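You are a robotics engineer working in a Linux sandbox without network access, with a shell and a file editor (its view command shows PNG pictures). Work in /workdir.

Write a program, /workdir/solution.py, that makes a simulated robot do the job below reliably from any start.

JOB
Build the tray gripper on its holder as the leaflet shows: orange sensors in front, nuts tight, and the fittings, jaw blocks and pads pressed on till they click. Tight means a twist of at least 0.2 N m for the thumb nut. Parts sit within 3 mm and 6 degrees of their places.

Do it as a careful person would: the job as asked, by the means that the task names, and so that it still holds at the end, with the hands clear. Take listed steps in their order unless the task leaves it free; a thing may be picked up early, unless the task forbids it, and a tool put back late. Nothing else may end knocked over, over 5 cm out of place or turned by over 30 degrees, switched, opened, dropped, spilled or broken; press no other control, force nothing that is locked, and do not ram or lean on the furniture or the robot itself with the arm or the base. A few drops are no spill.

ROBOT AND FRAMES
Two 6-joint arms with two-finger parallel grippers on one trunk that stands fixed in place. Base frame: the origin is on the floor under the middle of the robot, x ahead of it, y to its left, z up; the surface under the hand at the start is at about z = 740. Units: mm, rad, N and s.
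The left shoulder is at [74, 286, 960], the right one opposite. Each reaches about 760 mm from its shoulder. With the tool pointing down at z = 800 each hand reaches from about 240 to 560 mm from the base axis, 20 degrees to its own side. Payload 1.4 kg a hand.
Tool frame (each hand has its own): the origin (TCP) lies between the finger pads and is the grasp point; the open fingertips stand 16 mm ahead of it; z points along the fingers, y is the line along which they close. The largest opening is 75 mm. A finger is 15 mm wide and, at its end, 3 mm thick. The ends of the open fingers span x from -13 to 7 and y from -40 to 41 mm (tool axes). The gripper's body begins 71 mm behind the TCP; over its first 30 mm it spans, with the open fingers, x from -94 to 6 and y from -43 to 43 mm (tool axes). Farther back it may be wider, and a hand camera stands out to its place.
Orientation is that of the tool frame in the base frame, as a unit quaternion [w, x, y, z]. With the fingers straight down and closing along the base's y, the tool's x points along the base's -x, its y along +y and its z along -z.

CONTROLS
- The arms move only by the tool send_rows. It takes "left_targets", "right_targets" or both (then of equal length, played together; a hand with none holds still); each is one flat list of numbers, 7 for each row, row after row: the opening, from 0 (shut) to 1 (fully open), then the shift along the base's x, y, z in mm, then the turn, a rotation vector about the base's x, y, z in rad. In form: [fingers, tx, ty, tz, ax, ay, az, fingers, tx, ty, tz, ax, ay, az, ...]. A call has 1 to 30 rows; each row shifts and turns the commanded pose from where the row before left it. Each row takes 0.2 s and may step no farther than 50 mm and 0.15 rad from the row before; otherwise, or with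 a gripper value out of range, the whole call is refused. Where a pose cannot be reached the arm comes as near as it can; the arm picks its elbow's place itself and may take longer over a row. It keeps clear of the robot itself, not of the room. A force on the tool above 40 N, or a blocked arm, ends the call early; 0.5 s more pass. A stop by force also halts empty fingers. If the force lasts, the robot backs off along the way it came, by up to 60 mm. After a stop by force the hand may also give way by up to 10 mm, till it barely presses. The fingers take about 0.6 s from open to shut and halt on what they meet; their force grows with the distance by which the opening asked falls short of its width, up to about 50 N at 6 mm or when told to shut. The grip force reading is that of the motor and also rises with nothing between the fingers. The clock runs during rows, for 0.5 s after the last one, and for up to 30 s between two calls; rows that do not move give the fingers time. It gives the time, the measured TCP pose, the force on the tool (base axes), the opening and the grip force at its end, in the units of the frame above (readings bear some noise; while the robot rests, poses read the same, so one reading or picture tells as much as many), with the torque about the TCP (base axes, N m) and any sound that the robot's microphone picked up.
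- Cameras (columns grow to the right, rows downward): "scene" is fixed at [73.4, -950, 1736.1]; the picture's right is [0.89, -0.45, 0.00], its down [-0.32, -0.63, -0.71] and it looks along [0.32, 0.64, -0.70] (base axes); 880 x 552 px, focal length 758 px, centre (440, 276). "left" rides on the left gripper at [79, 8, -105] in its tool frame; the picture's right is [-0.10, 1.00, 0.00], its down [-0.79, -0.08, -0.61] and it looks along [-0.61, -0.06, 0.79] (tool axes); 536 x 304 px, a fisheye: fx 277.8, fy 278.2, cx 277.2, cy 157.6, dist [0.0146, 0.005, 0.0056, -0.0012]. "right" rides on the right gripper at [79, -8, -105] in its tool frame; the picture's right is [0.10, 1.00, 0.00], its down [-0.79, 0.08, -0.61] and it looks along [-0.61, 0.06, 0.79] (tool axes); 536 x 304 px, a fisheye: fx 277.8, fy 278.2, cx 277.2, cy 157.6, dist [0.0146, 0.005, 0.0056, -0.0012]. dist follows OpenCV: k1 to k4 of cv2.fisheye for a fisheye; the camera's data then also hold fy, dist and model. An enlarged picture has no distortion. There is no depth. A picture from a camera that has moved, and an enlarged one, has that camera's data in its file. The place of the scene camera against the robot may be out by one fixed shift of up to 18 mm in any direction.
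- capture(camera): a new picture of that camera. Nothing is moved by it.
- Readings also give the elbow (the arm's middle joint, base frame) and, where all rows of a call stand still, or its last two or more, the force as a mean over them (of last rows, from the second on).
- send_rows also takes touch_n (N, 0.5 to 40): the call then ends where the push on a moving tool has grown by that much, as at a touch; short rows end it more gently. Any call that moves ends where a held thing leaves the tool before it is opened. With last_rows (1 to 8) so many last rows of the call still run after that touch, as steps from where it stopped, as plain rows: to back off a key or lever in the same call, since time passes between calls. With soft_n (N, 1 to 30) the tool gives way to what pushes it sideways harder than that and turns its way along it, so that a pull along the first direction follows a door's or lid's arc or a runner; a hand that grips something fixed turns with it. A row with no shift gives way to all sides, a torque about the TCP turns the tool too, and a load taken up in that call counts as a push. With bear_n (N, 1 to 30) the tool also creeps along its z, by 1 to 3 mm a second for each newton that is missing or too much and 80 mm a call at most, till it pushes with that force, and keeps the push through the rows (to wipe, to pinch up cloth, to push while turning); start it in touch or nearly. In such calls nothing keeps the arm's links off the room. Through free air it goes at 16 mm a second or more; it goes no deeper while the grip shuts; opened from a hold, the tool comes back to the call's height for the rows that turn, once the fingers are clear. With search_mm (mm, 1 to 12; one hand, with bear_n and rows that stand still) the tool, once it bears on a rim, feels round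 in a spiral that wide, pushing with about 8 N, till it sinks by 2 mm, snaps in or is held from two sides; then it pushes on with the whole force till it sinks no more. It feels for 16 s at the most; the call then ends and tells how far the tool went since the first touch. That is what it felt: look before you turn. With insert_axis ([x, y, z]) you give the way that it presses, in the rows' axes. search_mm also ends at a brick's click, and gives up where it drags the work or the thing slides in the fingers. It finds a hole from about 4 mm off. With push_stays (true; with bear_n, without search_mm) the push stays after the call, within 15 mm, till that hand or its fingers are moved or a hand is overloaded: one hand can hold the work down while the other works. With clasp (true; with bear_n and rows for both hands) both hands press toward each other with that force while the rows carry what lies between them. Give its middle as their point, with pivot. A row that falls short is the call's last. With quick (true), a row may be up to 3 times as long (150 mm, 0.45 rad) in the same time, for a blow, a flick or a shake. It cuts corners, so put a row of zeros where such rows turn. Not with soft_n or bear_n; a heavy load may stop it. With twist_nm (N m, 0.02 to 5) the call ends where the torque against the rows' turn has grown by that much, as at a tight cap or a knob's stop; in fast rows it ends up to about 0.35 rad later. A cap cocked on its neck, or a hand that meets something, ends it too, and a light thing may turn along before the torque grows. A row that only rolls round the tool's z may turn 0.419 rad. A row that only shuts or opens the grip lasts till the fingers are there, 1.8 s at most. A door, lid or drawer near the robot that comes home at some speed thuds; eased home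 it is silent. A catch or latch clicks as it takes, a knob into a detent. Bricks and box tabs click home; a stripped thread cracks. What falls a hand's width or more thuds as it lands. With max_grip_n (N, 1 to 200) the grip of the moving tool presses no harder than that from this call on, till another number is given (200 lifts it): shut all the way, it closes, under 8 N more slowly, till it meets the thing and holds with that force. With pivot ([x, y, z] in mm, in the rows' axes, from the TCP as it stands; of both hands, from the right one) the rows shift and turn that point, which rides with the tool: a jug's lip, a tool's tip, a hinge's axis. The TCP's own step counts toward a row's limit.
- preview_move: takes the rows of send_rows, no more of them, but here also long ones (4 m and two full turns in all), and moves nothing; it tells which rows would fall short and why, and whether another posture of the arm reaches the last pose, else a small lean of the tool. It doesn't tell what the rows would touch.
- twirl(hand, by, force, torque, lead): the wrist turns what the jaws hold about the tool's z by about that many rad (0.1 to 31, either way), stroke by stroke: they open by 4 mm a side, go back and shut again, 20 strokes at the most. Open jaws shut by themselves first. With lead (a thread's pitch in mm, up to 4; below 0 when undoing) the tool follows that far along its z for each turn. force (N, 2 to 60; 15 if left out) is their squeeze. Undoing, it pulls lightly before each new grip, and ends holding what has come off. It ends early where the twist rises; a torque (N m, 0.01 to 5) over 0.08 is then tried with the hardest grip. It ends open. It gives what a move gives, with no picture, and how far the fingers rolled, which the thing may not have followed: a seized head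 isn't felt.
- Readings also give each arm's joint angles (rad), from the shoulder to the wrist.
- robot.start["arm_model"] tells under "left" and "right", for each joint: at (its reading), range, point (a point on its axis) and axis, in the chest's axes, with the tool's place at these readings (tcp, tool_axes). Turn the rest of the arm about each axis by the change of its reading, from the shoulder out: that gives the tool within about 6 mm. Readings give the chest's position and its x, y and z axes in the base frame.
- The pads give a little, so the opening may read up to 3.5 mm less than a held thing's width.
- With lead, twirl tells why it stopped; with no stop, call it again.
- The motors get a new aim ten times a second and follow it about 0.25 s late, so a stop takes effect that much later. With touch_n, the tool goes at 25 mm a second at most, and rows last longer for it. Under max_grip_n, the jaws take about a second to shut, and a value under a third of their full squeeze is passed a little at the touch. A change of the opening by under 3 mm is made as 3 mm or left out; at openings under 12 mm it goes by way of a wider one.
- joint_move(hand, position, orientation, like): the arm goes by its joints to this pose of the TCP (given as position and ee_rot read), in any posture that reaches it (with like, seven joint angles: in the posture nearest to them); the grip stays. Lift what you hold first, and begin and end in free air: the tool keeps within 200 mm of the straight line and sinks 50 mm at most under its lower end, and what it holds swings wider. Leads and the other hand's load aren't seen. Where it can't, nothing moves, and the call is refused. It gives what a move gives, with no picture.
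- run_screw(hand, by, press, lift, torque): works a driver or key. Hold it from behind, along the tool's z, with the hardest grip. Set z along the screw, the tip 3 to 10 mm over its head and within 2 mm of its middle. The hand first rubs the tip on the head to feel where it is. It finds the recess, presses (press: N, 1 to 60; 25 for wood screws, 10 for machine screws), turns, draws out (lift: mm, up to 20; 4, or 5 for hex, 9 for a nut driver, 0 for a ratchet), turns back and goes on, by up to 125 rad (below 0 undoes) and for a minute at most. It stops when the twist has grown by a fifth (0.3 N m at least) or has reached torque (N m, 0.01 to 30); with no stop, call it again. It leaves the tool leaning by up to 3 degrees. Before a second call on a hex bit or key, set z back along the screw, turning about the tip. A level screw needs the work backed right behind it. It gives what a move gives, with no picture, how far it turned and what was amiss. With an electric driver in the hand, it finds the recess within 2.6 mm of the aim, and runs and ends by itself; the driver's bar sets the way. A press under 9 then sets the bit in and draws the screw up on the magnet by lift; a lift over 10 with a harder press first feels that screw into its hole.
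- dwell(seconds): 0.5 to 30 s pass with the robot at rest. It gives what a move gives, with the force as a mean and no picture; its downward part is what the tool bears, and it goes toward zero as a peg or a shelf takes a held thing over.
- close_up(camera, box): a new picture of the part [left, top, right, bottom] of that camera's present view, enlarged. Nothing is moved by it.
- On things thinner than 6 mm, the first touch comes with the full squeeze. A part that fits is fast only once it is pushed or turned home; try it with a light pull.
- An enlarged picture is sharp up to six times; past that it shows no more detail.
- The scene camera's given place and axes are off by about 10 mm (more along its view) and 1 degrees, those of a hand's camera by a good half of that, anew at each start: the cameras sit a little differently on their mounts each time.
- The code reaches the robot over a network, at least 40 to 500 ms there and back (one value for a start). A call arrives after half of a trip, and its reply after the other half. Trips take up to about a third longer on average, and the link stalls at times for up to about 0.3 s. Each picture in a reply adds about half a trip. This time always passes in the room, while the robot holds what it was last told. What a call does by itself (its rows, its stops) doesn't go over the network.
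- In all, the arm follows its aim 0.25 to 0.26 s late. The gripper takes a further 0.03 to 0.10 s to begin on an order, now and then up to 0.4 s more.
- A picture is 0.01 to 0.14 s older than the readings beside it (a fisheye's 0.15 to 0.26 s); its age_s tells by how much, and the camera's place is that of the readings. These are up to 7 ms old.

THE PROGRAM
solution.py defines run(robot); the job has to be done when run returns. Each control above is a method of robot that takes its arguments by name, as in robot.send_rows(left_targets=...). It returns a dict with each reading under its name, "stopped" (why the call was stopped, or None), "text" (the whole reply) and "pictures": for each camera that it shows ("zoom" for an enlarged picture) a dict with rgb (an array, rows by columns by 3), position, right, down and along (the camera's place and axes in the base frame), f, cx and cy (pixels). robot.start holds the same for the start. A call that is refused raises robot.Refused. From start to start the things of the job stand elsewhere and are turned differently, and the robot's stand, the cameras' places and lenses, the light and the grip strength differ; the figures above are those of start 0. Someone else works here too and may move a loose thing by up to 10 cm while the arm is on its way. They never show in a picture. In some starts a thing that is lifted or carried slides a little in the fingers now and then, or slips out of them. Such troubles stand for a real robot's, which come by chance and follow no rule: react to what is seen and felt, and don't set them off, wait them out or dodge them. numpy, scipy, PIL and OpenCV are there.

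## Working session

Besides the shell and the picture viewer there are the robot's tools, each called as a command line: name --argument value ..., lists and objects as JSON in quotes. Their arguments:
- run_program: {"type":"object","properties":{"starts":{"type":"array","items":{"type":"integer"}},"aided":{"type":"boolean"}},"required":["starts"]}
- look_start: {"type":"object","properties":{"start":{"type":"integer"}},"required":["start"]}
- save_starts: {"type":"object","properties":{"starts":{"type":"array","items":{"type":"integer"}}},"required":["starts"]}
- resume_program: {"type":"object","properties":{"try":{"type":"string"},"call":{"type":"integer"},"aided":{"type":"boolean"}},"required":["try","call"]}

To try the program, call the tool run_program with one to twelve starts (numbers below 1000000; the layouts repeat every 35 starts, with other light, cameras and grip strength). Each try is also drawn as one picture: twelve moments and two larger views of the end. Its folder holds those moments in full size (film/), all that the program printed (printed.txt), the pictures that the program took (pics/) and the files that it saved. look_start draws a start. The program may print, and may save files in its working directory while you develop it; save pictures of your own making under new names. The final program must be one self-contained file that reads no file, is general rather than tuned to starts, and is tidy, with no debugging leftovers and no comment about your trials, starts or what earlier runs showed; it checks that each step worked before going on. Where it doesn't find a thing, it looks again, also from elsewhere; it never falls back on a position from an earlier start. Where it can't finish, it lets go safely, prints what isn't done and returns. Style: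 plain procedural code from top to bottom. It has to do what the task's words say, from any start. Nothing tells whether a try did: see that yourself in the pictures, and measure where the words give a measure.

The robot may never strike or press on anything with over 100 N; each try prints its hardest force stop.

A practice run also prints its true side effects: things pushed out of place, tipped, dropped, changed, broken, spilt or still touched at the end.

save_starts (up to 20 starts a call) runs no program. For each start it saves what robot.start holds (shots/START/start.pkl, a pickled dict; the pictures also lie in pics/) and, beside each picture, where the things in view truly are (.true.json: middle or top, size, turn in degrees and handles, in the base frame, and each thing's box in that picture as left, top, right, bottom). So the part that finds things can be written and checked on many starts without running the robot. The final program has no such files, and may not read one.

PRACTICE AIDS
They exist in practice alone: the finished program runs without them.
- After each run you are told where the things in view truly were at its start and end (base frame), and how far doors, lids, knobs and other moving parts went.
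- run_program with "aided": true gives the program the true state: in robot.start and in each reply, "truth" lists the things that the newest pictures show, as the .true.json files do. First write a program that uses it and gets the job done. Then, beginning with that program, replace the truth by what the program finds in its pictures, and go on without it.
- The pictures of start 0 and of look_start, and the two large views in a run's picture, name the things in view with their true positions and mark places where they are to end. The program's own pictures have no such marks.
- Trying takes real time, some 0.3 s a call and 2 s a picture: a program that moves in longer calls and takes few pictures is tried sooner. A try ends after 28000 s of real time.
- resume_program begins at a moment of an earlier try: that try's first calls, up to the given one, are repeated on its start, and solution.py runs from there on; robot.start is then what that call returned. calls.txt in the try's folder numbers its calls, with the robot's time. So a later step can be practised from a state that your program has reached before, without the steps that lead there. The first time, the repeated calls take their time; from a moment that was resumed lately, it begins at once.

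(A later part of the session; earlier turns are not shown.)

```bash
cd /workdir; cat src/80_work.py
```

```text
# ---------------------------------------------------------------------------------- taking and leaving parts

def look_past_fingers(arm, thing):
    """A close-up of a part and the fingertips."""
    return look_at(arm, np.vstack([corners_of(thing), pose(arm)[:3, 3]]), [thing])


def still_there(pic, thing):
    """Takes in a close look at a part that is about to be gripped; looks for it anew if it is in view and not as thought."""
    doubts = [play(thing, (4, 4, 1), 4) if thing["on"] is None else play(thing, 1, 1.5)]
    doubts += [play(thing, 3, 10)] * (thing["last"] is not None)
    if observe(pic, thing, doubts, pic["arm"], .5 if thing["on"] else max(.6 - 2 * world["lenience"], .5)):
        return True
    if len(in_view(pic, SHAPES[thing["kind"]], relation(thing, pic["arm"]["camera"])[0], bodies(but=[thing]))[0]) < 20:
        return True
    thing["misses"] += 1
    if thing["on"] is None or thing["misses"] > 2:
        before = pose(thing)
        forget(thing)
        recognise(pic, [thing["kind"]])
        if not thing["known"]:
            find_fallen(pic, thing, [before])
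    return False


def hold(arm, thing, leg):
    """Takes in that the fingers have shut on a part, which centres it and squares it to their faces."""
    attach(thing, arm, leg["spin"])
    A = adjoint(leg["grip"])
    loosen(thing, A @ spread(np.zeros(3), (.25, 2, .25), (2.5, .6, 2.5)) @ A.T)
    B = adjoint(inverse(leg["grip"]))
    weight = np.diag([0, .15 ** -2, 0, (.3 * DEG) ** -2, 0, (.3 * DEG) ** -2])
    correct_relation(thing, arm, inverse(leg["grip"]), B.T @ weight @ B)
    arm.update(holds=thing, width=leg["width"])
    loosen(thing, play(thing, 8 * length(leg["skew"]), length(leg["skew"]) / 2 / DEG))


def back_off(arm):
    glide(arm, pose(arm) @ shift(-BACK_OFF * Z), rest=2)


def take(thing, leg):
    """Grips a part as planned and lifts it free. Tells whether the hand holds it."""
    arm, opening = leg["arm"], opening_for(leg["width"], leg["skew"])
    planned = pose(thing) @ leg["spin"] @ leg["grip"]
    if not travel(arm, planned @ shift(-BACK_OFF * Z), opening):
        return False
    pic = look_past_fingers(arm, thing)
    if not still_there(pic, thing) or thing["on"] is None and turn_over(pic, thing):
        return False
    tool = pose(thing) @ leg["spin"] @ leg["grip"]
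    if length(tool[:3, 3] - planned[:3, 3]) > 2.5:
        cost = tool_costs(arm["name"], tool[None], opening, way_out_of(thing), bodies(but=[thing]), leg["slack"] + .5)[0]
        if not np.isfinite(cost):
            return False
        glide(arm, tool @ shift(-.8 * BACK_OFF * Z))
    if glide(arm, tool @ shift(-2 * Z), 10)["stopped"] or not still_there(look_past_fingers(arm, thing), thing):
        back_off(arm)
        return False
    creep(arm, pose(thing) @ leg["spin"] @ leg["grip"], .8)
    if corners_of(thing)[:, 2].max() < TABLE + 9:
        push(arm, -5 * Z, 3, 1.5)
    way_out, on = way_out_of(thing), thing["on"]
    set_jaws(arm, 0)
    if not -4.5 < arm["gap"] - leg["width"] < 1.5 + 25 * length(leg["skew"]):
        set_jaws(arm, opening)
        back_off(arm)
        return False
    hold(arm, thing, leg)
    gently = {"touch_n": 18} if on and thing["kind"] == "nut" else {}
    if glide(arm, shift(way_out) @ pose(arm), 10, rest=0, **gently)["stopped"] and arm["holds"]:
        let_go(arm, on)
    check_load(arm, pose(arm)[:3, 3], arm)
    return arm["holds"] is thing


def let_go(arm, on=None):
    """Opens the fingers, and backs off the part that they held."""
    thing, arm["holds"] = arm["holds"], None
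    attach(thing, on)
    set_jaws(arm, opening_for(arm["width"]))
    back_off(arm)


def nudge(thing):
    """Pushes a part that cannot be gripped to a better place, where it then has to be found.
    Tells whether there is a way to try."""
    choice, before = plan_nudge(thing, 1) or plan_nudge(thing, 2), middle(thing)
    if choice is None:
        return False
    arm, tool, way, place = choice
    if travel(arm, shift(15 * Z) @ tool, 0) and still_there(look_past_fingers(arm, thing), thing):
        tool = shift(middle(thing) - before) @ tool
        creep(arm, shift(4 * Z) @ tool, 1.)
        if apply(tool, 16 * Z)[2] > corners_of(thing)[:, 2].max():
            push(arm, -12 * Z, 3, 2)
            send(arm, shift(np.linspace(-6 * Z, way - 8 * Z, int(length(way) / 5) + 1)) @ arm["read"])
            glide(arm, shift(25 * Z) @ pose(arm))
        else:
            if corners_of(thing)[:, 2].max() < TABLE + 15 and push(arm, -14 * Z, 3, 2):
                send(arm, [shift(3 * Z) @ arm["read"]])
            else:
                creep(arm, tool, 1.)
            push(arm, way, 14, 5)
            glide(arm, shift(15 * Z - 4 * unit(way)) @ pose(arm))
        forget(thing)
        thing["last"] = place
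    return True


def tool_for(arm, T):
    """The tool frames that bring the held part to T."""
    return T @ inverse(relation(arm["holds"], arm)[0])


def leaving_costs(arm, places, way_out):
    """What it costs to leave the held part, as it now sits in the fingers, at these frames."""
    return tool_costs(arm["name"], tool_for(arm, places), opening_for(arm["width"]), way_out, bodies(but=[arm["holds"]]), 1.7)


def slips(arm):
    """The covariances of a short slide of the held part between the fingers, and of a long one downward."""
    A, down = adjoint(inverse(relation(arm["holds"], arm)[0])), np.r_[pose(arm)[2, :3] * [1, 0, 1], 0, 0, 0]
    short = spread(np.zeros(3), (2.5, .1, 2.5), (.3, 6, .3))
    return [A @ covariance @ A.T for covariance in (short, 2 * short + 100 * np.outer(down, down))]


def check_load(arm, points, viewer, trusted=False):
    """Lets an arm's camera look at the held part and at these points near it. Tells whether the part showed."""
    thing, eye, hand = arm["holds"], pose(viewer["camera"])[:3, 3], (hand_shape(arm["gap"]), pose(arm))
    if thing is None or viewer is not arm and hidden(eye, corners_of(thing), bodies([thing]) + [hand]).mean() > .8:
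        return False
    pic = look_at(viewer, np.vstack([corners_of(thing), corners_of(thing) - 10 * Z, points]), least=70 if viewer is arm else 45)
    loosen(thing, slips(arm)[0] / 150)
    return observe(pic, thing, [] if trusted else slips(arm), None if viewer is arm else arm)


def set_down(arm, target):
    """Sets the held part down on the table at that frame. Tells whether it did."""
    thing = arm["holds"]
    if not any(arm["holds"] and travel(arm, tool_for(arm, shift(height * Z) @ target)) for height in (30, 20)):
        return False
    check_load(arm, target[:3, 3], arm)
    if arm["holds"] is None or not np.isfinite(leaving_costs(arm, target[None], 20 * Z)[0]):
        return False
    glide(arm, tool_for(arm, shift(4 * Z) @ target), 10, rest=0)
    if arm["holds"]:
        push(arm, -9 * Z, 4, 2.5)
    if arm["holds"] is None:
        return False
    let_go(arm)
    put(thing, None, resting(thing["kind"], target, *middle(thing)[:2]), np.eye(6))
    put(thing, None, pose(thing), play(thing, (2, 2, .3), (.3, .3, 2)))
    return True


def put_away(arm, use_stand=True):
    """Sets the held part down wherever it can; if need be in any attitude, and from a little above. A plate goes back
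    into its stand if it may and can. Tells whether the hand is empty."""
    thing = arm["holds"]
    for _, slot in KIT["stand"] if thing["kind"] == "plate" and use_stand else ():
        step = {"kind": "plate", "under": "stand", "on": things("stand")[0], "seat": slot}
        if arm["holds"] and all(t is thing or length((pose(t) - seat_of(step))[:3, 3]) > 20 for t in things("plate")):
            install(arm, step)
    if arm["holds"] is None:
        return True
    kind, spots = thing["kind"], free_spots(thing)
    ways = LAYOVERS[kind] + [(rest, 12) for rest in KINDS[kind]["rests"]]
    ways += [(about(Y, tilt * DEG) @ relation(thing, arm)[0], 20) for tilt in (175, 155)]
    places = np.array([resting(kind, about(Z, yaw * DEG) @ rest, *spot)
                       for rest, _ in ways for spot in spots for yaw in range(0, 360, 30)])
    spins = spins_of(kind)[::2 if KINDS[kind]["sides"] > 2 else 1]
    prices = np.repeat([price for _, price in ways], len(places) // len(ways) * len(spins)) + 0.
    places = (places[:, None] @ spins).reshape(-1, 4, 4)
    for height in (0, 0, 0, 6, 6, 14):
        costs = leaving_costs(arm, shift(height * Z) @ places, 30 * Z) + prices
        best = costs.argmin()
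        if np.isfinite(costs[best]) and set_down(arm, shift(height * Z) @ places[best]) or arm["holds"] is None:
            break
        prices += 4 * (length(places[:, :2, 3] - places[best, :2, 3]) < 60)
    return arm["holds"] is None


# ---------------------------------------------------------------------------------- putting parts in

def mouth_of(step):
    """Points round the place at which a part enters its seat."""
    return apply(seat_of(step), np.array([[-12, -12, 0], [12, 12, 0]]) + KINDS[step["kind"]]["travel"] * Z)


def allow_for_lean(step):
    """A plate is loose in its slot, so it may have tilted since it was last seen."""
    if step["under"] == "plate":
        loosen(step["on"], spread(np.zeros(3), 0, (1.2, 0, 0)))


def look_at_mouth(arm, step):
    """Lets both cameras look at the part that an arm holds and at its seat. Tells whether the part showed."""
    points = mouth_of(step)
    if step["under"] == "plate":
        points = np.vstack([points, apply(seat_of(step), [[-32, 0, -35], [32, 0, -35]])])
    allow_for_lean(step)
    seen = check_load(arm, points, arm)
    return check_load(arm, points, other_arm(arm), seen and SHAPES[step["kind"]]["radius"] < 35) or seen


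def height_over(step, thing):
    """How far a part still has to go into its seat."""
    return (inverse(seat_of(step)) @ pose(thing))[2, 3]


def in_line(step, thing, within=5.):
    """Whether a part is on its seat's axis, to within so many mm and degrees."""
    T = inverse(seat_of(step)) @ pose(thing)
    return length(T[:2, 3]) < within and T[2, 2] > np.cos(1.3 * within * DEG)


def clicked(step):
    return step["kind"] in CLICKING and world["clicks"] > step["clicks"]


def can_leave(arm, step, spin, beyond=12.):
    """Whether the hand has room to put the part in as it now holds it, from that far before the seat."""
    return arm["holds"] is not None and np.isfinite(leaving_costs(arm, (seat_of(step) @ spin)[None], way_to(step, beyond))[0])


def bring(arm, step):
    """Takes the held part before its seat and looks at both. Gives the spin that it is to go in with, or None."""
    spins = spins_of(step["kind"], True)
    for _ in range(2):
        if arm["holds"] is None:
            return None
        turned = angle_between(pose(arm["holds"]), seat_of(step) @ spins)
        costs = leaving_costs(arm, seat_of(step) @ spins, way_to(step)) + .3 * turned
        if not np.isfinite(costs.min()):
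            return None
        spin = spins[costs.argmin()]
        heights = (44, 37, 26, 19)[2 * (step["kind"] != "plate"):]
        beyond = next((b for b in heights if can_leave(arm, step, spin, b)), 12)
        if not travel(arm, tool_for(arm, shift(way_to(step, beyond)) @ seat_of(step) @ spin)):
            return None
        if look_at_mouth(arm, step) and can_leave(arm, step, spin):
            return spin
    return None


def aim(arm, step, spin):
    """Sets the held part close before the mouth of its seat, and takes its bearings there. Tells whether it got there."""
    thing, depth = arm["holds"], KINDS[step["kind"]]["travel"]
    for _ in range(3):
        height = height_over(step, thing)
        if height < depth + 1.5:
            glide(arm, shift(way_to(step, 3.5 - height)) @ pose(arm))
        else:
            if not in_line(step, thing, 2.5):
                glide(arm, tool_for(arm, seat_of(step) @ shift(max(height + 2, depth + 6) * Z) @ spin))
            if arm["holds"]:
                glide(arm, tool_for(arm, shift(way_to(step, 3.5)) @ seat_of(step) @ spin), touch_n=8)
        look_at_mouth(arm, step)
        if not can_leave(arm, step, spin):
            return False
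        if height_over(step, thing) < depth + 8 and in_line(step, thing):
            return True
    return False


def push_in(arm, step, force):
    """Pushes the held part along its seat's axis. Gives how far it still has to go."""
    thing = arm["holds"]
    if thing is None:
        return np.inf
    push(arm, -seat_of(step)[:3, 2] * (height_over(step, thing) + 4 + 1.2 * force), force, 3 if force < 10 else 4.5)
    shake(arm, 0, force / 20)
    return height_over(step, thing)


def lean_in(arm, step, force, ahead=0., wiggle=0.):
    """Presses the held part along its seat's axis. Gives how far it still has to go."""
    if arm["holds"]:
        lean(arm, -force * seat_of(step)[:3, 2], pose(arm["holds"])[:3, 3], ahead, wiggle)
    return height_over(step, arm["holds"]) if arm["holds"] else np.inf


def find_mouth(arm, step, spin):
    """Tries the held part at the mouth of its seat and then round it, with a new look each time, till it goes in.
    Tells whether it is in the mouth or on its rim."""
    depth, around = KINDS[step["kind"]]["travel"], about(Z, (np.arange(3) + world["random"].random()) * 2 * np.pi / 3)[:, :3, 0]
    for aside in [0 * X, 0 * X, *(around * ((2.4, 1.2, 0) if step["kind"] == "pad" else 1.7))]:
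        if arm["holds"] is None or not aim(arm, step, spin):
            return False
        tip = relation(arm["holds"], arm)[0][:3, 3]
        creep(arm, tool_for(arm, seat_of(step) @ shift(aside + (depth + 2) * Z) @ spin), .6, tip)
        sunk = depth - lean_in(arm, step, 6, 4, 4)
        if sunk > 3.2 or sunk > 1.2 and depth - lean_in(arm, step, 6, 2, 3) > 3.8:
            break
    return arm["holds"] is not None


def slide_in(arm, step):
    """Slides the held part into its seat as far as it goes lightly, and eases it where it sticks; not by feeling round
    inside a jaw, which would lever that off. Tells whether it got there, or near enough to be pressed home."""
    thing, depth, stalls = arm["holds"], KINDS[step["kind"]]["travel"], 0
    height, deep_enough = push_in(arm, step, 6), KINDS[step["kind"]].get("resists", 0) + 1.8
    while arm["holds"] and height > deep_enough and stalls < 3 and in_line(step, thing, 7) and not clicked(step):
        if stalls == 1 and (step["under"] != "jaw" or height > depth - 4):
            send(arm, rest=2, bear_n=9, search_mm=8, insert_axis=(-seat_of(step)[:3, 2]).tolist())
        else:
            lean_in(arm, step, 10 + 2 * stalls, wiggle=3)
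        before, height = height, push_in(arm, step, 6)
        if height > max(before - 2, deep_enough):
            look_at_mouth(arm, step)
            height, stalls = height_over(step, thing), stalls + 1
    near_enough = max(deep_enough, min(depth / 2.5, 10))
    return arm["holds"] is not None and (height <= near_enough and in_line(step, thing, 7) or clicked(step))


def look_at_seat(arm, thing, step, views=0, edges=.5):
    """Looks at a part that is on its seat. With views, it uses both cameras, and if need be so many more places.
    Tells whether the part showed."""
    doubts = [spread(np.zeros(3), (.35, .35, high), 3) for high in (4, KINDS[step["kind"]]["travel"] / 2)]
    doubts, been, seen = [without_spin(step["kind"], doubt) for doubt in doubts], [pose(arm["camera"])[:3, 3]], False
    allow_for_lean(step)
    for i in range(2 + views):
        if viewer := (arm, other_arm(arm))[i] if i < 2 else go_and_see(corners_of(thing), been, [thing]):
            pic = look_at(viewer, corners_of(thing), [thing], 45 if viewer["parked"] or i else 70)
            seen |= observe(pic, thing, doubts[:1 + (i > 1)], viewer, edges)
        if seen and (i or not views):
            break
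    return seen and height_over(step, thing) > -3


def find_on_seat(arm, thing, step, spin=np.eye(4), edges=.5):
    """Looks how a part that was let go sits on its seat, and forgets its place if it is not there. Tells whether it is."""
    depth = np.clip(height_over(step, thing), 0, KINDS[step["kind"]].get("thread", 0))
    sigma = spread(np.zeros(3), (.25, .25, .5), KINDS[step["kind"]].get("play", (1, 1, .6)))
    put(thing, step["on"], step["seat"] @ shift(depth * Z) @ spin, without_spin(step["kind"], sigma))
    if not (look_at_seat(arm, thing, step, 3, edges) or clicked(step)):
        forget(thing)
    elif step["kind"] != "nut":
        attach(thing, step["on"], inverse(spin))
    return thing["known"]


def nut_strokes(thing, step, whim):
    """The best arm to turn a nut with, and the tool's frames in the seat's from the start to the end of a stroke.
    whim: by how much chance may change the costs of the arms and grips."""
    grips, costs = grips_of("nut"), station_costs(thing, seat_of(step), 8 * Z, True)
    costs += whim * world["random"].random(costs.shape[:2] + (1,))
    totals = np.cumsum([np.roll(costs, k, axis=-1) for k in range(14)], axis=0)
    counts = np.arange(14)[:, None, None, None]
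    costs = totals / (counts + 1) + grips["costs"][:, None] + 35 / (counts + 1e-3)
    count, hand, grip, first = np.unravel_index(costs[2:].argmin(), costs[2:].shape)
    if not np.isfinite(costs[2:].min()):
        return None, None
    angles = (first - np.linspace(0, count + 2, 2 * count + 5)) * 15 * DEG
    return world[HANDS[hand]], about(Z, angles) @ grips["frames"][grip]


def nut_readings(arm, step, tools, height):
    return [reading_for(arm, seat_of(step) @ shift(height * Z) @ T) for T in tools]


def run_down(arm, step, tools, height, press):
    """Turns a nut down by quick strokes, by up to two turns and not all the way."""
    gain = (len(tools) - 1) * 7.5 / 360 * PITCH
    tools = tools[np.linspace(0, len(tools) - 1, (len(tools) + 1) // 3 + 1).round().astype(int)]
    for _ in range(int(np.clip(height - .4, gain, 2.2 * PITCH) / gain + 1e-6)):
        turning = [arm["read"]] + nut_readings(arm, step, tools[1:], height - press)
        height -= gain
        back = nut_readings(arm, step, tools[-2::-1], height)
        if send(arm, turning + turning[-1:] * 2 + back, shut=range(len(turning) + 1), quick=True)["stopped"]:
            set_jaws(arm, 75 * arm["opening"])
            break


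def twist_home(arm, step, tools, height):
    """Turns a nut on by slow strokes. Tells whether it resisted twice in a row."""
    opening, stops = arm["opening"] * 75, 0
    for _ in range(int(100 / len(tools)) + 2):
        set_jaws(arm, 0)
        stopped = send(arm, nut_readings(arm, step, tools[1::1], height), twist_nm=.3 + .1 * (stops > 0))["stopped"]
        stops = stops + 1 if stopped and "torque" in stopped else 0
        set_jaws(arm, opening)
        here = np.argmin([miss(arm, seat_of(step) @ T)[1] for T in tools])
        height = max(height - here * 7.5 / 360 * PITCH, 0)
        send(arm, nut_readings(arm, step, [*tools[here:0:-2], tools[0]], height), quick=True)
        if stops == 2:
            return True
    return False


def reach_nut(arm, thing, step, tools):
    """Brings the open fingers round a nut in the middle of a stroke, where the arm has most room, and turns them back
    to its start. Tells whether they got there."""
    tools = tools[len(tools) // 2::-1]
    if not travel(arm, seat_of(step) @ shift(height_over(step, thing) * Z) @ tools[0] @ shift(-BACK_OFF * Z), 39):
        return False
    if not look_at_seat(arm, thing, step):
        return False
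    start = seat_of(step) @ shift(height_over(step, thing) * Z) @ tools[0]
    creep(arm, start, 1.5)
    if miss(arm, start)[0] > 4 or send(arm, nut_readings(arm, step, tools[1:], height_over(step, thing)))["stopped"]:
        back_off(arm)
        return False
    return True


def tighten(thing, step, whim):
    """Screws down a nut that is on its stud. Tells whether it is tight."""
    arm, tools = nut_strokes(thing, step, whim)
    if arm is None or not reach_nut(arm, thing, step, tools):
        return False
    before, tight = np.inf, False
    for _ in range(14):
        loosen(thing, spread(np.zeros(3), (.1, .1, 1), (.2, .2, 15)))
        if not look_at_seat(arm, thing, step):
            break
        height = height_over(step, thing)
        if tight and height < .7:
            back_off(arm)
            return True
        start = seat_of(step) @ shift(height * Z) @ tools[0]
        far = miss(arm, start)[0] > 6
        creep(arm, start, 1.5)
        if miss(arm, start)[0] > 4:
            break
        if far:
            continue
        if height > 1:
            run_down(arm, step, tools, height, 2 * (height > 4 and not .3 < before - height < 4))
        tight, before = height <= 1 and twist_home(arm, step, tools, height), height
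    back_off(arm)
    return False


def press_on_top(thing, step, forces):
    """Presses on a part that is on its seat with the shut fingertips, ever harder till it clicks."""
    axis, top = seat_of(step)[:3, 2], SHAPES[step["kind"]]["high"][2]
    tools = fingertip_frames((top + 4) * Z)
    costs = np.array([tool_costs(hand, pose(thing) @ tools, 0., 12 * axis, bodies(but=[thing]), 1) for hand in HANDS])
    costs += 6 * (1 + tools[:, 2, 2])
    hand, best = np.unravel_index(costs.argmin(), costs.shape)
    arm = world[HANDS[hand]]
    if not np.isfinite(costs.min()) or not travel(arm, shift(12 * axis) @ pose(thing) @ tools[best], 0):
        return
    observe(look_at(arm, corners_of(thing), [thing]), thing)
    creep(arm, pose(thing) @ tools[best], 1.)
    push(arm, -(height_over(step, thing) + 12) * axis, 5)
    for force in forces:
        if not clicked(step):
            lean(arm, -force * axis, apply(pose(thing), top * Z))
    glide(arm, shift(25 * axis) @ pose(thing) @ tools[best], rest=2)
    find_on_seat(arm, thing, step)


def look_along_plate(arm, pad, step):
    """Looks at a pad, its plate and its jaw from the front, where the plate's lean shows best.
    Gives the pad's frame as it would be on an upright plate."""
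    plate, holder = step["on"], things("holder")[0]
    views = pose(holder) @ step["place"] @ np.array([shift((-away, 0, up)) @ about(Y, (180 - tilt) * DEG)
                                                     for away in (100, 130) for up in (10, 30) for tilt in (20, 30)])
    costs = tool_costs(arm["name"], views, 75., 10 * Z, bodies())
    if np.isfinite(costs.min()) and travel(arm, views[costs.argmin()], 75):
        allow_for_lean(step)
        pic = look_at(arm, np.vstack([corners_of(pad), corners_of(plate["on"])]), [pad, plate])
        observe(pic, plate)
        observe(pic, pad)
    else:
        look_at_seat(arm, pad, step, 1)
    return pose(holder) @ step["place"]


def straighten(pad, step):
    """Pinches a pad that is on its plate, where it should be, till the plate stands upright in its slot."""
    (arm, grip), opening = step["grip"], 32
    for _ in range(5 if pad["known"] else 0):
        upright = look_along_plate(arm, pad, step)
        if abs((inverse(upright) @ pose(pad))[1, 3]) < 1.5 or not travel(arm, upright @ grip @ shift(-BACK_OFF * Z), opening):
            return
        if not glide(arm, upright @ grip @ shift(-2 * Z), touch_n=8)["stopped"]:
            for _ in range(2):
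                observe(look_at(arm, corners_of(pad), [pad]), pad)
                creep(arm, upright @ grip, .5)
            set_jaws(arm, 0)
            set_jaws(arm, opening)
        back_off(arm)


def install(arm, step):
    """Puts the held part into its seat and lets go. Tells whether it is there."""
    thing, grip = arm["holds"], inverse(relation(arm["holds"], arm)[0])
    tip = inverse(grip)[:3, 3]
    step.update(clicks=world["clicks"], grip=(arm, grip))
    for _ in range(3):
        spin = bring(arm, step)
        if spin is None:
            break
        step["grip"] = arm, spin @ inverse(relation(thing, arm)[0])
        if find_mouth(arm, step, spin) and slide_in(arm, step):
            for force in PRESSES if step["kind"] in CLICKING else ():
                if not clicked(step) and height_over(step, thing) > -2.5:
                    lean_in(arm, step, force)
            if arm["holds"]:
                let_go(arm, step["on"])
                return find_on_seat(arm, thing, step, spin)
        if arm["holds"]:
            glide(arm, shift(way_to(step, max(14 - height_over(step, thing), 5 - KINDS[step["kind"]]["travel"]))) @ pose(arm), 8)
    if arm["holds"] or length(apply(pose(arm), tip) - mouth_of(step).mean(0)) > 20 + KINDS[step["kind"]]["travel"]:
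        return False
    set_jaws(arm, opening_for(arm["width"]))
    back_off(arm)
    put(thing, step["on"], step["seat"] @ shift(KINDS[step["kind"]].get("thread", 0) * Z), np.eye(6))
    return find_on_seat(arm, thing, step, edges=.65)


def make_fast(thing, step):
    """Tightens a nut, or presses on a part that is not yet home. Tells whether all is well with the part."""
    if step["kind"] == "nut":
        return any(tighten(thing, step, whim) for whim in (0, 2, 5, 10))
    for tries, near_enough in enumerate((1.5, 1.8, 2.1)):
        if clicked(step) if step["kind"] in CLICKING else thing["known"] and height_over(step, thing) < near_enough:
            return True
        if tries < 2 and thing["known"] and height_over(step, thing) < KINDS[step["kind"]]["travel"] - 2:
            press_on_top(thing, step, PRESSES[1:] if step["kind"] in CLICKING else PRESSES[:1])
    return False
```

```bash
cd /workdir; cat src/90_run.py; cat dev/hook.py | head -120
```

```text
# ---------------------------------------------------------------------------------- the job

def begin(robot):
    """Sets up the estimate from the first readings and pictures."""
    world.clear()
    world.update(robot=robot, x=np.zeros(0), P=np.zeros((0, 0)), random=np.random.default_rng(0), pictures=0, clicks=0, thuds=0,
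                 grips={}, lenience=0., green=np.zeros(len(TABLE_GRID)),
                 unseen=np.where((np.abs(TABLE_GRID[:, 1]) < 520) & (TABLE_GRID[:, 0] < 740), 1, .1))
    world.update({hand: new_arm(hand) for hand in HANDS})
    note(robot.start)
    for hand in HANDS:
        arm, data = world[hand], robot.start["pictures"][hand]
        arm.update(camera=new_thing("camera"), lens=lens_of(data))
        put(arm["camera"], arm, inverse(arm["read"]) @ camera_frame(data), spread(np.zeros(3), (4, 4, 8), .65))
        arm["green"] = table_colour(arm, data["rgb"])
    world["things"] = [new_thing(kind) for kind in FIXTURES + tuple(step[0] for step in STEPS)]
    world["steps"] = [{"kind": kind, "place": place, "under": under, "part": None} for kind, place, under in STEPS]
    for hand in HANDS:
        pic = read_picture(world[hand], robot.start["pictures"][hand])
        observe_fingers(pic)
        take_bearings(pic)
        recognise(pic, FIXTURES)
        note_table(pic)


def take_a_leg(step, thing, leg):
    """Takes a part to its seat, or a leg of its way there. A nut that has caught its thread is only screwed on.
    Tells whether that went as planned."""
    if not (step["kind"] == "nut" and in_line(step, thing) and abs(height_over(step, thing)) < 5.3):
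        if not take(thing, leg):
            return False
        if not leg["final"]:
            return set_down(leg["arm"], leg["target"])
        if not install(leg["arm"], step):
            return False
    if make_fast(thing, step):
        step["part"], thing["done"] = thing, True
    elif thing["known"]:
        thing["last"] = middle(thing)
    return thing["done"]


def clear_round(thing):
    """Takes away a part that keeps the hands from another one. Tells whether there is one to try."""
    other, leg = in_the_way(thing) or (None, None)
    if leg and take(other, leg) and (leg["final"] or not set_down(leg["arm"], leg["target"])):
        if leg["arm"]["holds"] and put_away(leg["arm"], False) and other["known"]:
            forget(other)
        seek([other["kind"]], 20)
    return leg is not None


def free_up(thing, tries):
    """Does what it can for a part that cannot be gripped: pushes it, or takes a neighbour away, or looks for it anew."""
    if not (tries % 4 == 3 and clear_round(thing) or nudge(thing) or tries % 4 and clear_round(thing)):
        forget(thing)


def fit_part(step):
    """Brings a part to its seat, and tries again in other ways after a mishap. Tells whether it sits there."""
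    kind, grips = step["kind"], grips_of(step["kind"])
    shunned, mishaps, stuck, world["lenience"] = np.zeros((2, len(grips["frames"]))), 0, 0, 0.
    for _ in range(24):
        seek([kind], 40)
        choice = next_leg(step, shunned)
        loose = [t for t in candidates(kind) if t["on"] is None]
        if choice is None and not loose:
            return False
        if choice is None or mishaps >= 3 and choice[0]["on"] is None:
            free_up(choice[0] if choice else loose[0], stuck)
            mishaps, stuck = 0, stuck + 1
            continue
        thing, leg = choice
        worked = take_a_leg(step, thing, leg)
        if step["part"] or leg["arm"]["holds"] and not put_away(leg["arm"]):
            break
        if not worked:
            mishaps += leg["slack"] > 0
            world["lenience"] = min(world["lenience"] + .015, .1)
            shunned[HANDS.index(leg["arm"]["name"])] += 1.5 * (grips["frames"][:, :3, 2] @ leg["grip"][:3, 2] > .97)
    return step["part"] is not None


def make_way():
    """Moves the loose parts that the growing assembly would hem in."""
    for thing in loose_things():
        for _ in range(3):
            leg = way_aside(thing) if thing["known"] else None
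            if leg is None or take(thing, leg) and set_down(leg["arm"], leg["target"]):
                break
            empty_hands()
            seek([thing["kind"]], 20)


def clicks_missing():
    return world["clicks"] < sum(step["kind"] in CLICKING for step in world["steps"] if step["part"])


def review():
    """Looks whether the parts that sit loosely are still home. The step of one that is not has to be done again.
    If a part was heard to pop off, presses on the pads, and through them on the jaws. Sets the plates upright."""
    for step in world["steps"]:
        thing, arm = step["part"], world["left" if step["place"][1, 3] > 0 else "right"]
        if thing and thing["known"] and step["kind"] == "pad":
            if clicks_missing():
                step["clicks"] = world["clicks"]
                press_on_top(thing, step, PRESSES[1:])
            straighten(thing, step)
        if thing and step["kind"] in ("buffer", "sensor", "pin"):
            if not arm["parked"]:
                travel(arm, None)
            if not (look_at_seat(arm, thing, step, 3) and make_fast(thing, step)):
                forget(thing)
                step["part"], thing["done"] = None, False


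def build():
    """Goes through the leaflet's open steps for as long as they succeed. Reviews the work after a thud, and at the end."""
    survey()
    for _ in range(len(STEPS) + 6 if len(things("holder", *KIT)) > len(KIT) else 0):
        step, thuds = next((s for s in world["steps"] if s["part"] is None), None), world["thuds"]
        if step is None:
            return
        below = [s for s in world["steps"] if s["kind"] == step["under"]]
        under = min(below, key=lambda s: length(s["place"][:3, 3] - step["place"][:3, 3]), default=None)
        step["on"] = under["part"] if under else things("holder")[0]
        step["seat"] = inverse(under["place"]) @ step["place"] if under else step["place"]
        if step["kind"] == "head":
            make_way()
        if not fit_part(step):
            return
        if world["thuds"] > thuds or all(s["part"] for s in world["steps"]):
            review()


def empty_hands():
    for hand in HANDS:
        if world[hand]["holds"]:
            put_away(world[hand])


def finish():
    """Puts down whatever is still held, takes the hands clear and says what is not done."""
    empty_hands()
    for arm in (world[hand] for hand in HANDS):
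        if not arm["parked"] and not travel(arm, None):
            back_off(arm)
    undone = [step["kind"] for step in world["steps"] if step["part"] is None]
    print("Not in place: " + ", ".join(undone) if undone else "The tray gripper is built.")


def run(robot):
    begin(robot)
    for _ in range(3):
        try:
            if not all(step["part"] for step in world["steps"]):
                empty_hands()
                build()
        except (robot.Refused, ValueError, RuntimeError, LookupError, TypeError) as trouble:
            print("Interrupted:", trouble)
    finish()


# ---- dev hook
import os,pickle,time,json,traceback,sys
NAMES={'adapter plate':'adapter','gripper head':'head','dowel pin':'dowel','finger plate':'plate','lock pin':'pin','tray sensor':'sensor','rubber buffer':'buffer','thumb nut':'nut','air fitting':'fitting','jaw block':'jaw','finger pad':'pad'}
np.set_printoptions(precision=2,suppress=True,linewidth=200)
D=dict(calls=0,t0=time.time(),pic=None,key=None,truth={},clock=0,depth=0,n=0)
_log=open('log.txt','w',buffering=1)
def L(*a): print(f"{time.time()-D['t0']:6.1f} c{D['calls']}"+' '*(1+D['depth']),*a,file=_log)
def _key(r): return 'k%.1f_%d_%d'%(r['clock'],sum(r['left_position'])*10,sum(r['right_position'])*10)
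def _nearest(r):
    import glob
    fs=sorted(glob.glob('/workdir/snaps/k*.pkl'),key=os.path.getmtime)[::-1];best=None
    for f in fs:
        c,a,b=map(float,os.path.basename(f)[1:-4].split('_'))
        if abs(a-sum(r['left_position'])*10)<60 and abs(b-sum(r['right_position'])*10)<60:
            w=pickle.load(open(f,'rb'));d=sum(length(w[h]['read'][:3,3]-r[h+'_position']) for h in HANDS)+abs(c-r['clock'])/100
            if best is None or d<best[0]: best=(d,f,w)
    L('RESUME',best[:2]);return best[2]
def overlay(pic,rgb):
    im=cv2.convertScaleAbs(np.asarray(rgb)[...,::-1].copy(),alpha=1.25)
    for t in things()+[pic['arm']]:
        body=pic['hand'] if t['kind']=='hand' else SHAPES[t['kind']]
        C=relation(t,pic['arm']['camera'])[0]
        if not inside(pic,project(pic,apply(C,body['edges'][::3,:3]))).any(): continue
        p,d,_=in_view(pic,body,C,bodies(but=[t]))
        col=(0,0,255) if t.get('seen')==pic['no'] else (0,255,255)
        for a in project(pic,apply(C,p)): cv2.circle(im,tuple(int(v) for v in a*16),14,col,-1,cv2.LINE_AA,4)
    return im
def flush():
    if D['pic'] is not None:
        pic,rgb,n=D['pic'];D['pic']=None;os.makedirs('ov',exist_ok=True)
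        cv2.imwrite('ov/%03d.jpg'%n,overlay(pic,rgb),[1,88])
def desc(T): return f"{T[:3,3].round(1)} yaw{np.arctan2(T[1,0],T[0,0])/DEG:.1f} tilt{np.arccos(np.clip(T[2,2],-1,1))/DEG:.1f}"
class Rob:
    def __init__(s,r): s.r=r;s.start=r.start;s.Refused=r.Refused
    def __getattr__(s,name):
        def f(**k):
            if time.time()-D['t0']>D.get('cap',5400) or D['n']>D.get('pics',420): raise KeyError('dev cap')
            flush();r=D['via'](s.r,name,k) if 'via' in D else getattr(s.r,name)(**k);D['calls']+=1
            if 'pictures' in r and r['pictures']: D['shown']=r.get('truth')
            for t in r.get('truth') or []: D['truth'].setdefault(NAMES.get(t['name'],t['name']),{})[tuple(t.get('centre',()))]=t
            D['last']=r
            if 'clock' in r:
                D['key']=_key(r);D['keycall']=D['calls'];D['clock']=r['clock']
                h=k.get('hand') or ('left' if 'left_targets' in k else 'right');rows=np.reshape(k.get(h+'_targets',np.zeros(7)),(-1,7))
                opt={a:(np.round(b,2).tolist() if isinstance(b,list) else b) for a,b in k.items() if 'targets' not in a}
                known=('left','right','clock','chest','stopped','text','pictures','truth')
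                extra={a:b for a,b in r.items() if not a.startswith(known)}
                L(name[:5],h[0],f"n{len(rows)} o{rows[0,0]*75:.0f}",rows[:,1:4].sum(0).round(1),opt or '','->',f"t{r['clock']:.1f}",r[h+'_position'],'F',r[h+'_force'],'T',r[h+'_torque'],'gap',r[h+'_finger_gap'],r[h+'_gripper_force'],(r['stopped'] or '').replace('; the commanded pose is now the measured one',' [reset]').replace("the force on the tool changed by as much as was asked; the commanded pose now lies on the row's line, as far along as the tool got",'TOUCH').replace('stopped in ','').replace(' (right hand)','').replace(' (left hand)',''),extra or '')
                tx=[l for l in r['text'].split('\n') if l.strip() and not l.startswith(('left','right','clock','chest','stopped'))]
                tx+=[l for l in r['text'].split('\n') if 'since the first' in l and l not in tx]
                if tx: L('   TEXT',' | '.join(tx)[:700])
            elif 'heard' in r['text']: L('   TEXT',r['text'][:300])
            return r
        return f
_rp=read_picture
def read_picture(arm,data):
    flush();pic=_rp(arm,data);D['n']+=1;D['pic']=(pic,data['rgb'],D['n']);pic['no']=world['pictures'];L('PIC',D['n'],arm['name'][0],'fish' if 'dist' in pic else 'zoom f%.0f'%pic['f'][0])
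    if os.path.exists('/workdir/dev/KEEP'):
        os.makedirs('st',exist_ok=True);pickle.dump((_state(),arm['name'],{**{k:v for k,v in data.items() if k!='rgb'},'truth':D.get('shown')},cv2.imencode('.png',np.asarray(data['rgb']))[1]),open('st/%03d.pkl'%D['n'],'wb'))
    return pic
_tf=try_fit
def try_fit(pic,thing,*extra):
    f=_tf(pic,thing,*extra)
    if f:
        C=relation(thing,pic['arm']['camera'])[0];m=SHAPES[thing['kind']]['middle'];d=pose(pic['arm']['camera'])[:3,:3]@(apply(f['C'],m)-apply(C,m))
        L('   fit',thing['kind'],('wide' if extra[0][thing['at']].any() else 'wobble') if extra else '',f"n{f['count']} e{f['edges']:.2f} c{f['colours']:.2f} s{f['surprise']:.1f} r{f['reach']:.0f}",d.round(1),f"{length(turn_vector(C[:3,:3].T@f['C'][:3,:3]))/DEG:.1f}deg")
    return f
def _state():
    w={k:v for k,v in world.items() if k not in('robot','grips')};w['P']=w['P'].copy();return w
def _short(a):
    if isinstance(a,dict): return a.get('name') or a.get('kind') or ('leg' if 'grip' in a else 'pic')
    if isinstance(a,np.ndarray): return desc(a) if a.shape==(4,4) else a.round(2) if a.size<7 else 'arr'
    return round(a,2) if isinstance(a,float) else a if isinstance(a,(int,str,bool,type(None),np.bool_)) else type(a).__name__
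def trace(name,snap=False,after=None):
    g=globals()
    if name not in g: return
    f=g[name]
    def w(*a,**k):
        if snap and D['key']:
            os.makedirs('/workdir/snaps',exist_ok=True);pickle.dump(_state(),open(f"/workdir/snaps/{D['key']}.pkl",'wb'));L('SNAP call',D['keycall'])
        L('>',name,*[_short(x) for x in a]);D['depth']+=1
        try: r=f(*a,**k)
        finally: D['depth']-=1
        L('<',name,_short(r),after(r,*a) if after else '');return r
    g[name]=w
trace('settle',after=lambda r,p,t,f:f"{desc(pose(t))} mid {middle(t).round(1)} n{f['count']} e{f['edges']:.2f} c{f['colours']:.2f} sc{f['scale']:.2f}")
for _n in('survey','travel','take','set_down','install','tighten','twist_home','put_away','slide_in','find_mouth','bring','press_on_top','check_load','go_and_see','make_fast','nudge','straighten','aim','review','make_way'): trace(_n)
trace('find_fallen',after=lambda r,p,t,s:f"{desc(pose(t))} mid {middle(t).round(1)} on {t['on'] and t['on']['kind']}" if r else '')
trace('push_in',after=lambda r,arm,step,f:desc(inverse(seat_of(step))@pose(arm['holds'])) if arm['holds'] else '')
trace('lean_in',after=lambda r,arm,step,*f:desc(inverse(seat_of(step))@pose(arm['holds'])) if arm['holds'] else '')
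trace('find_on_seat',after=lambda r,arm,t,step,*a:desc(inverse(seat_of(step))@pose(t)))
trace('forget')
trace('look_at_seat',after=lambda r,arm,t,step,*d:desc(inverse(seat_of(step))@pose(t)))
trace('fit_part',True)
def tdesc(T): return f"t{np.degrees(np.arccos(np.clip(-T[2,2],-1,1)))*(1 if T[2,0]<=0.01 else -1):.0f}s{np.degrees(np.arcsin(np.clip(abs(T[2,1]),0,1))):.0f}"
def _leg(t,r): return f"{middle(t).round()} cost{r['cost']:.1f} {r['arm']['name']} w{r['width']} sl{r['slack']} sk{r['skew'][0]/DEG:.0f},{r['skew'][1]/DEG:.0f} {tdesc(pose(t)@r['spin']@r['grip'])}>{tdesc(r['target']@r['grip'])} "+('final' if r['final'] else desc(r['target']))
trace('next_leg',after=lambda r,*a:_leg(*r) if r else '')
trace('way_aside',after=lambda r,t:_leg(t,r) if r else '')
def report():
    for t in things():
        tr=D['truth'].get(t['kind']);m=middle(t)
        if tr:
            c=min(tr,key=lambda c:length(m-c));L('TRUTH',t['kind'],desc(pose(t)),'err',(m-c).round(1),'true',c,tr[c].get('yaw'),tr[c].get('tilt'))
        else: L('EST',t['kind'],desc(pose(t)))
    L('missing',missing());print('missing',missing())
def main(): build();finish()
def run(robot):
    rob=Rob(robot)
    try:
        if robot.start.get('clock',0)>0:
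            world.clear();world.update(_nearest(robot.start),robot=rob,grips={});note(robot.start);D['key']=_key(robot.start);D['keycall']=0
        else: begin(rob)
        main()
    except Exception: L(traceback.format_exc());print(traceback.format_exc()[-900:])
    flush();report();print('real %.0f s, clock %.0f, calls %d, pics %d'%(time.time()-D['t0'],D['clock'],D['calls'],D['n']))
```

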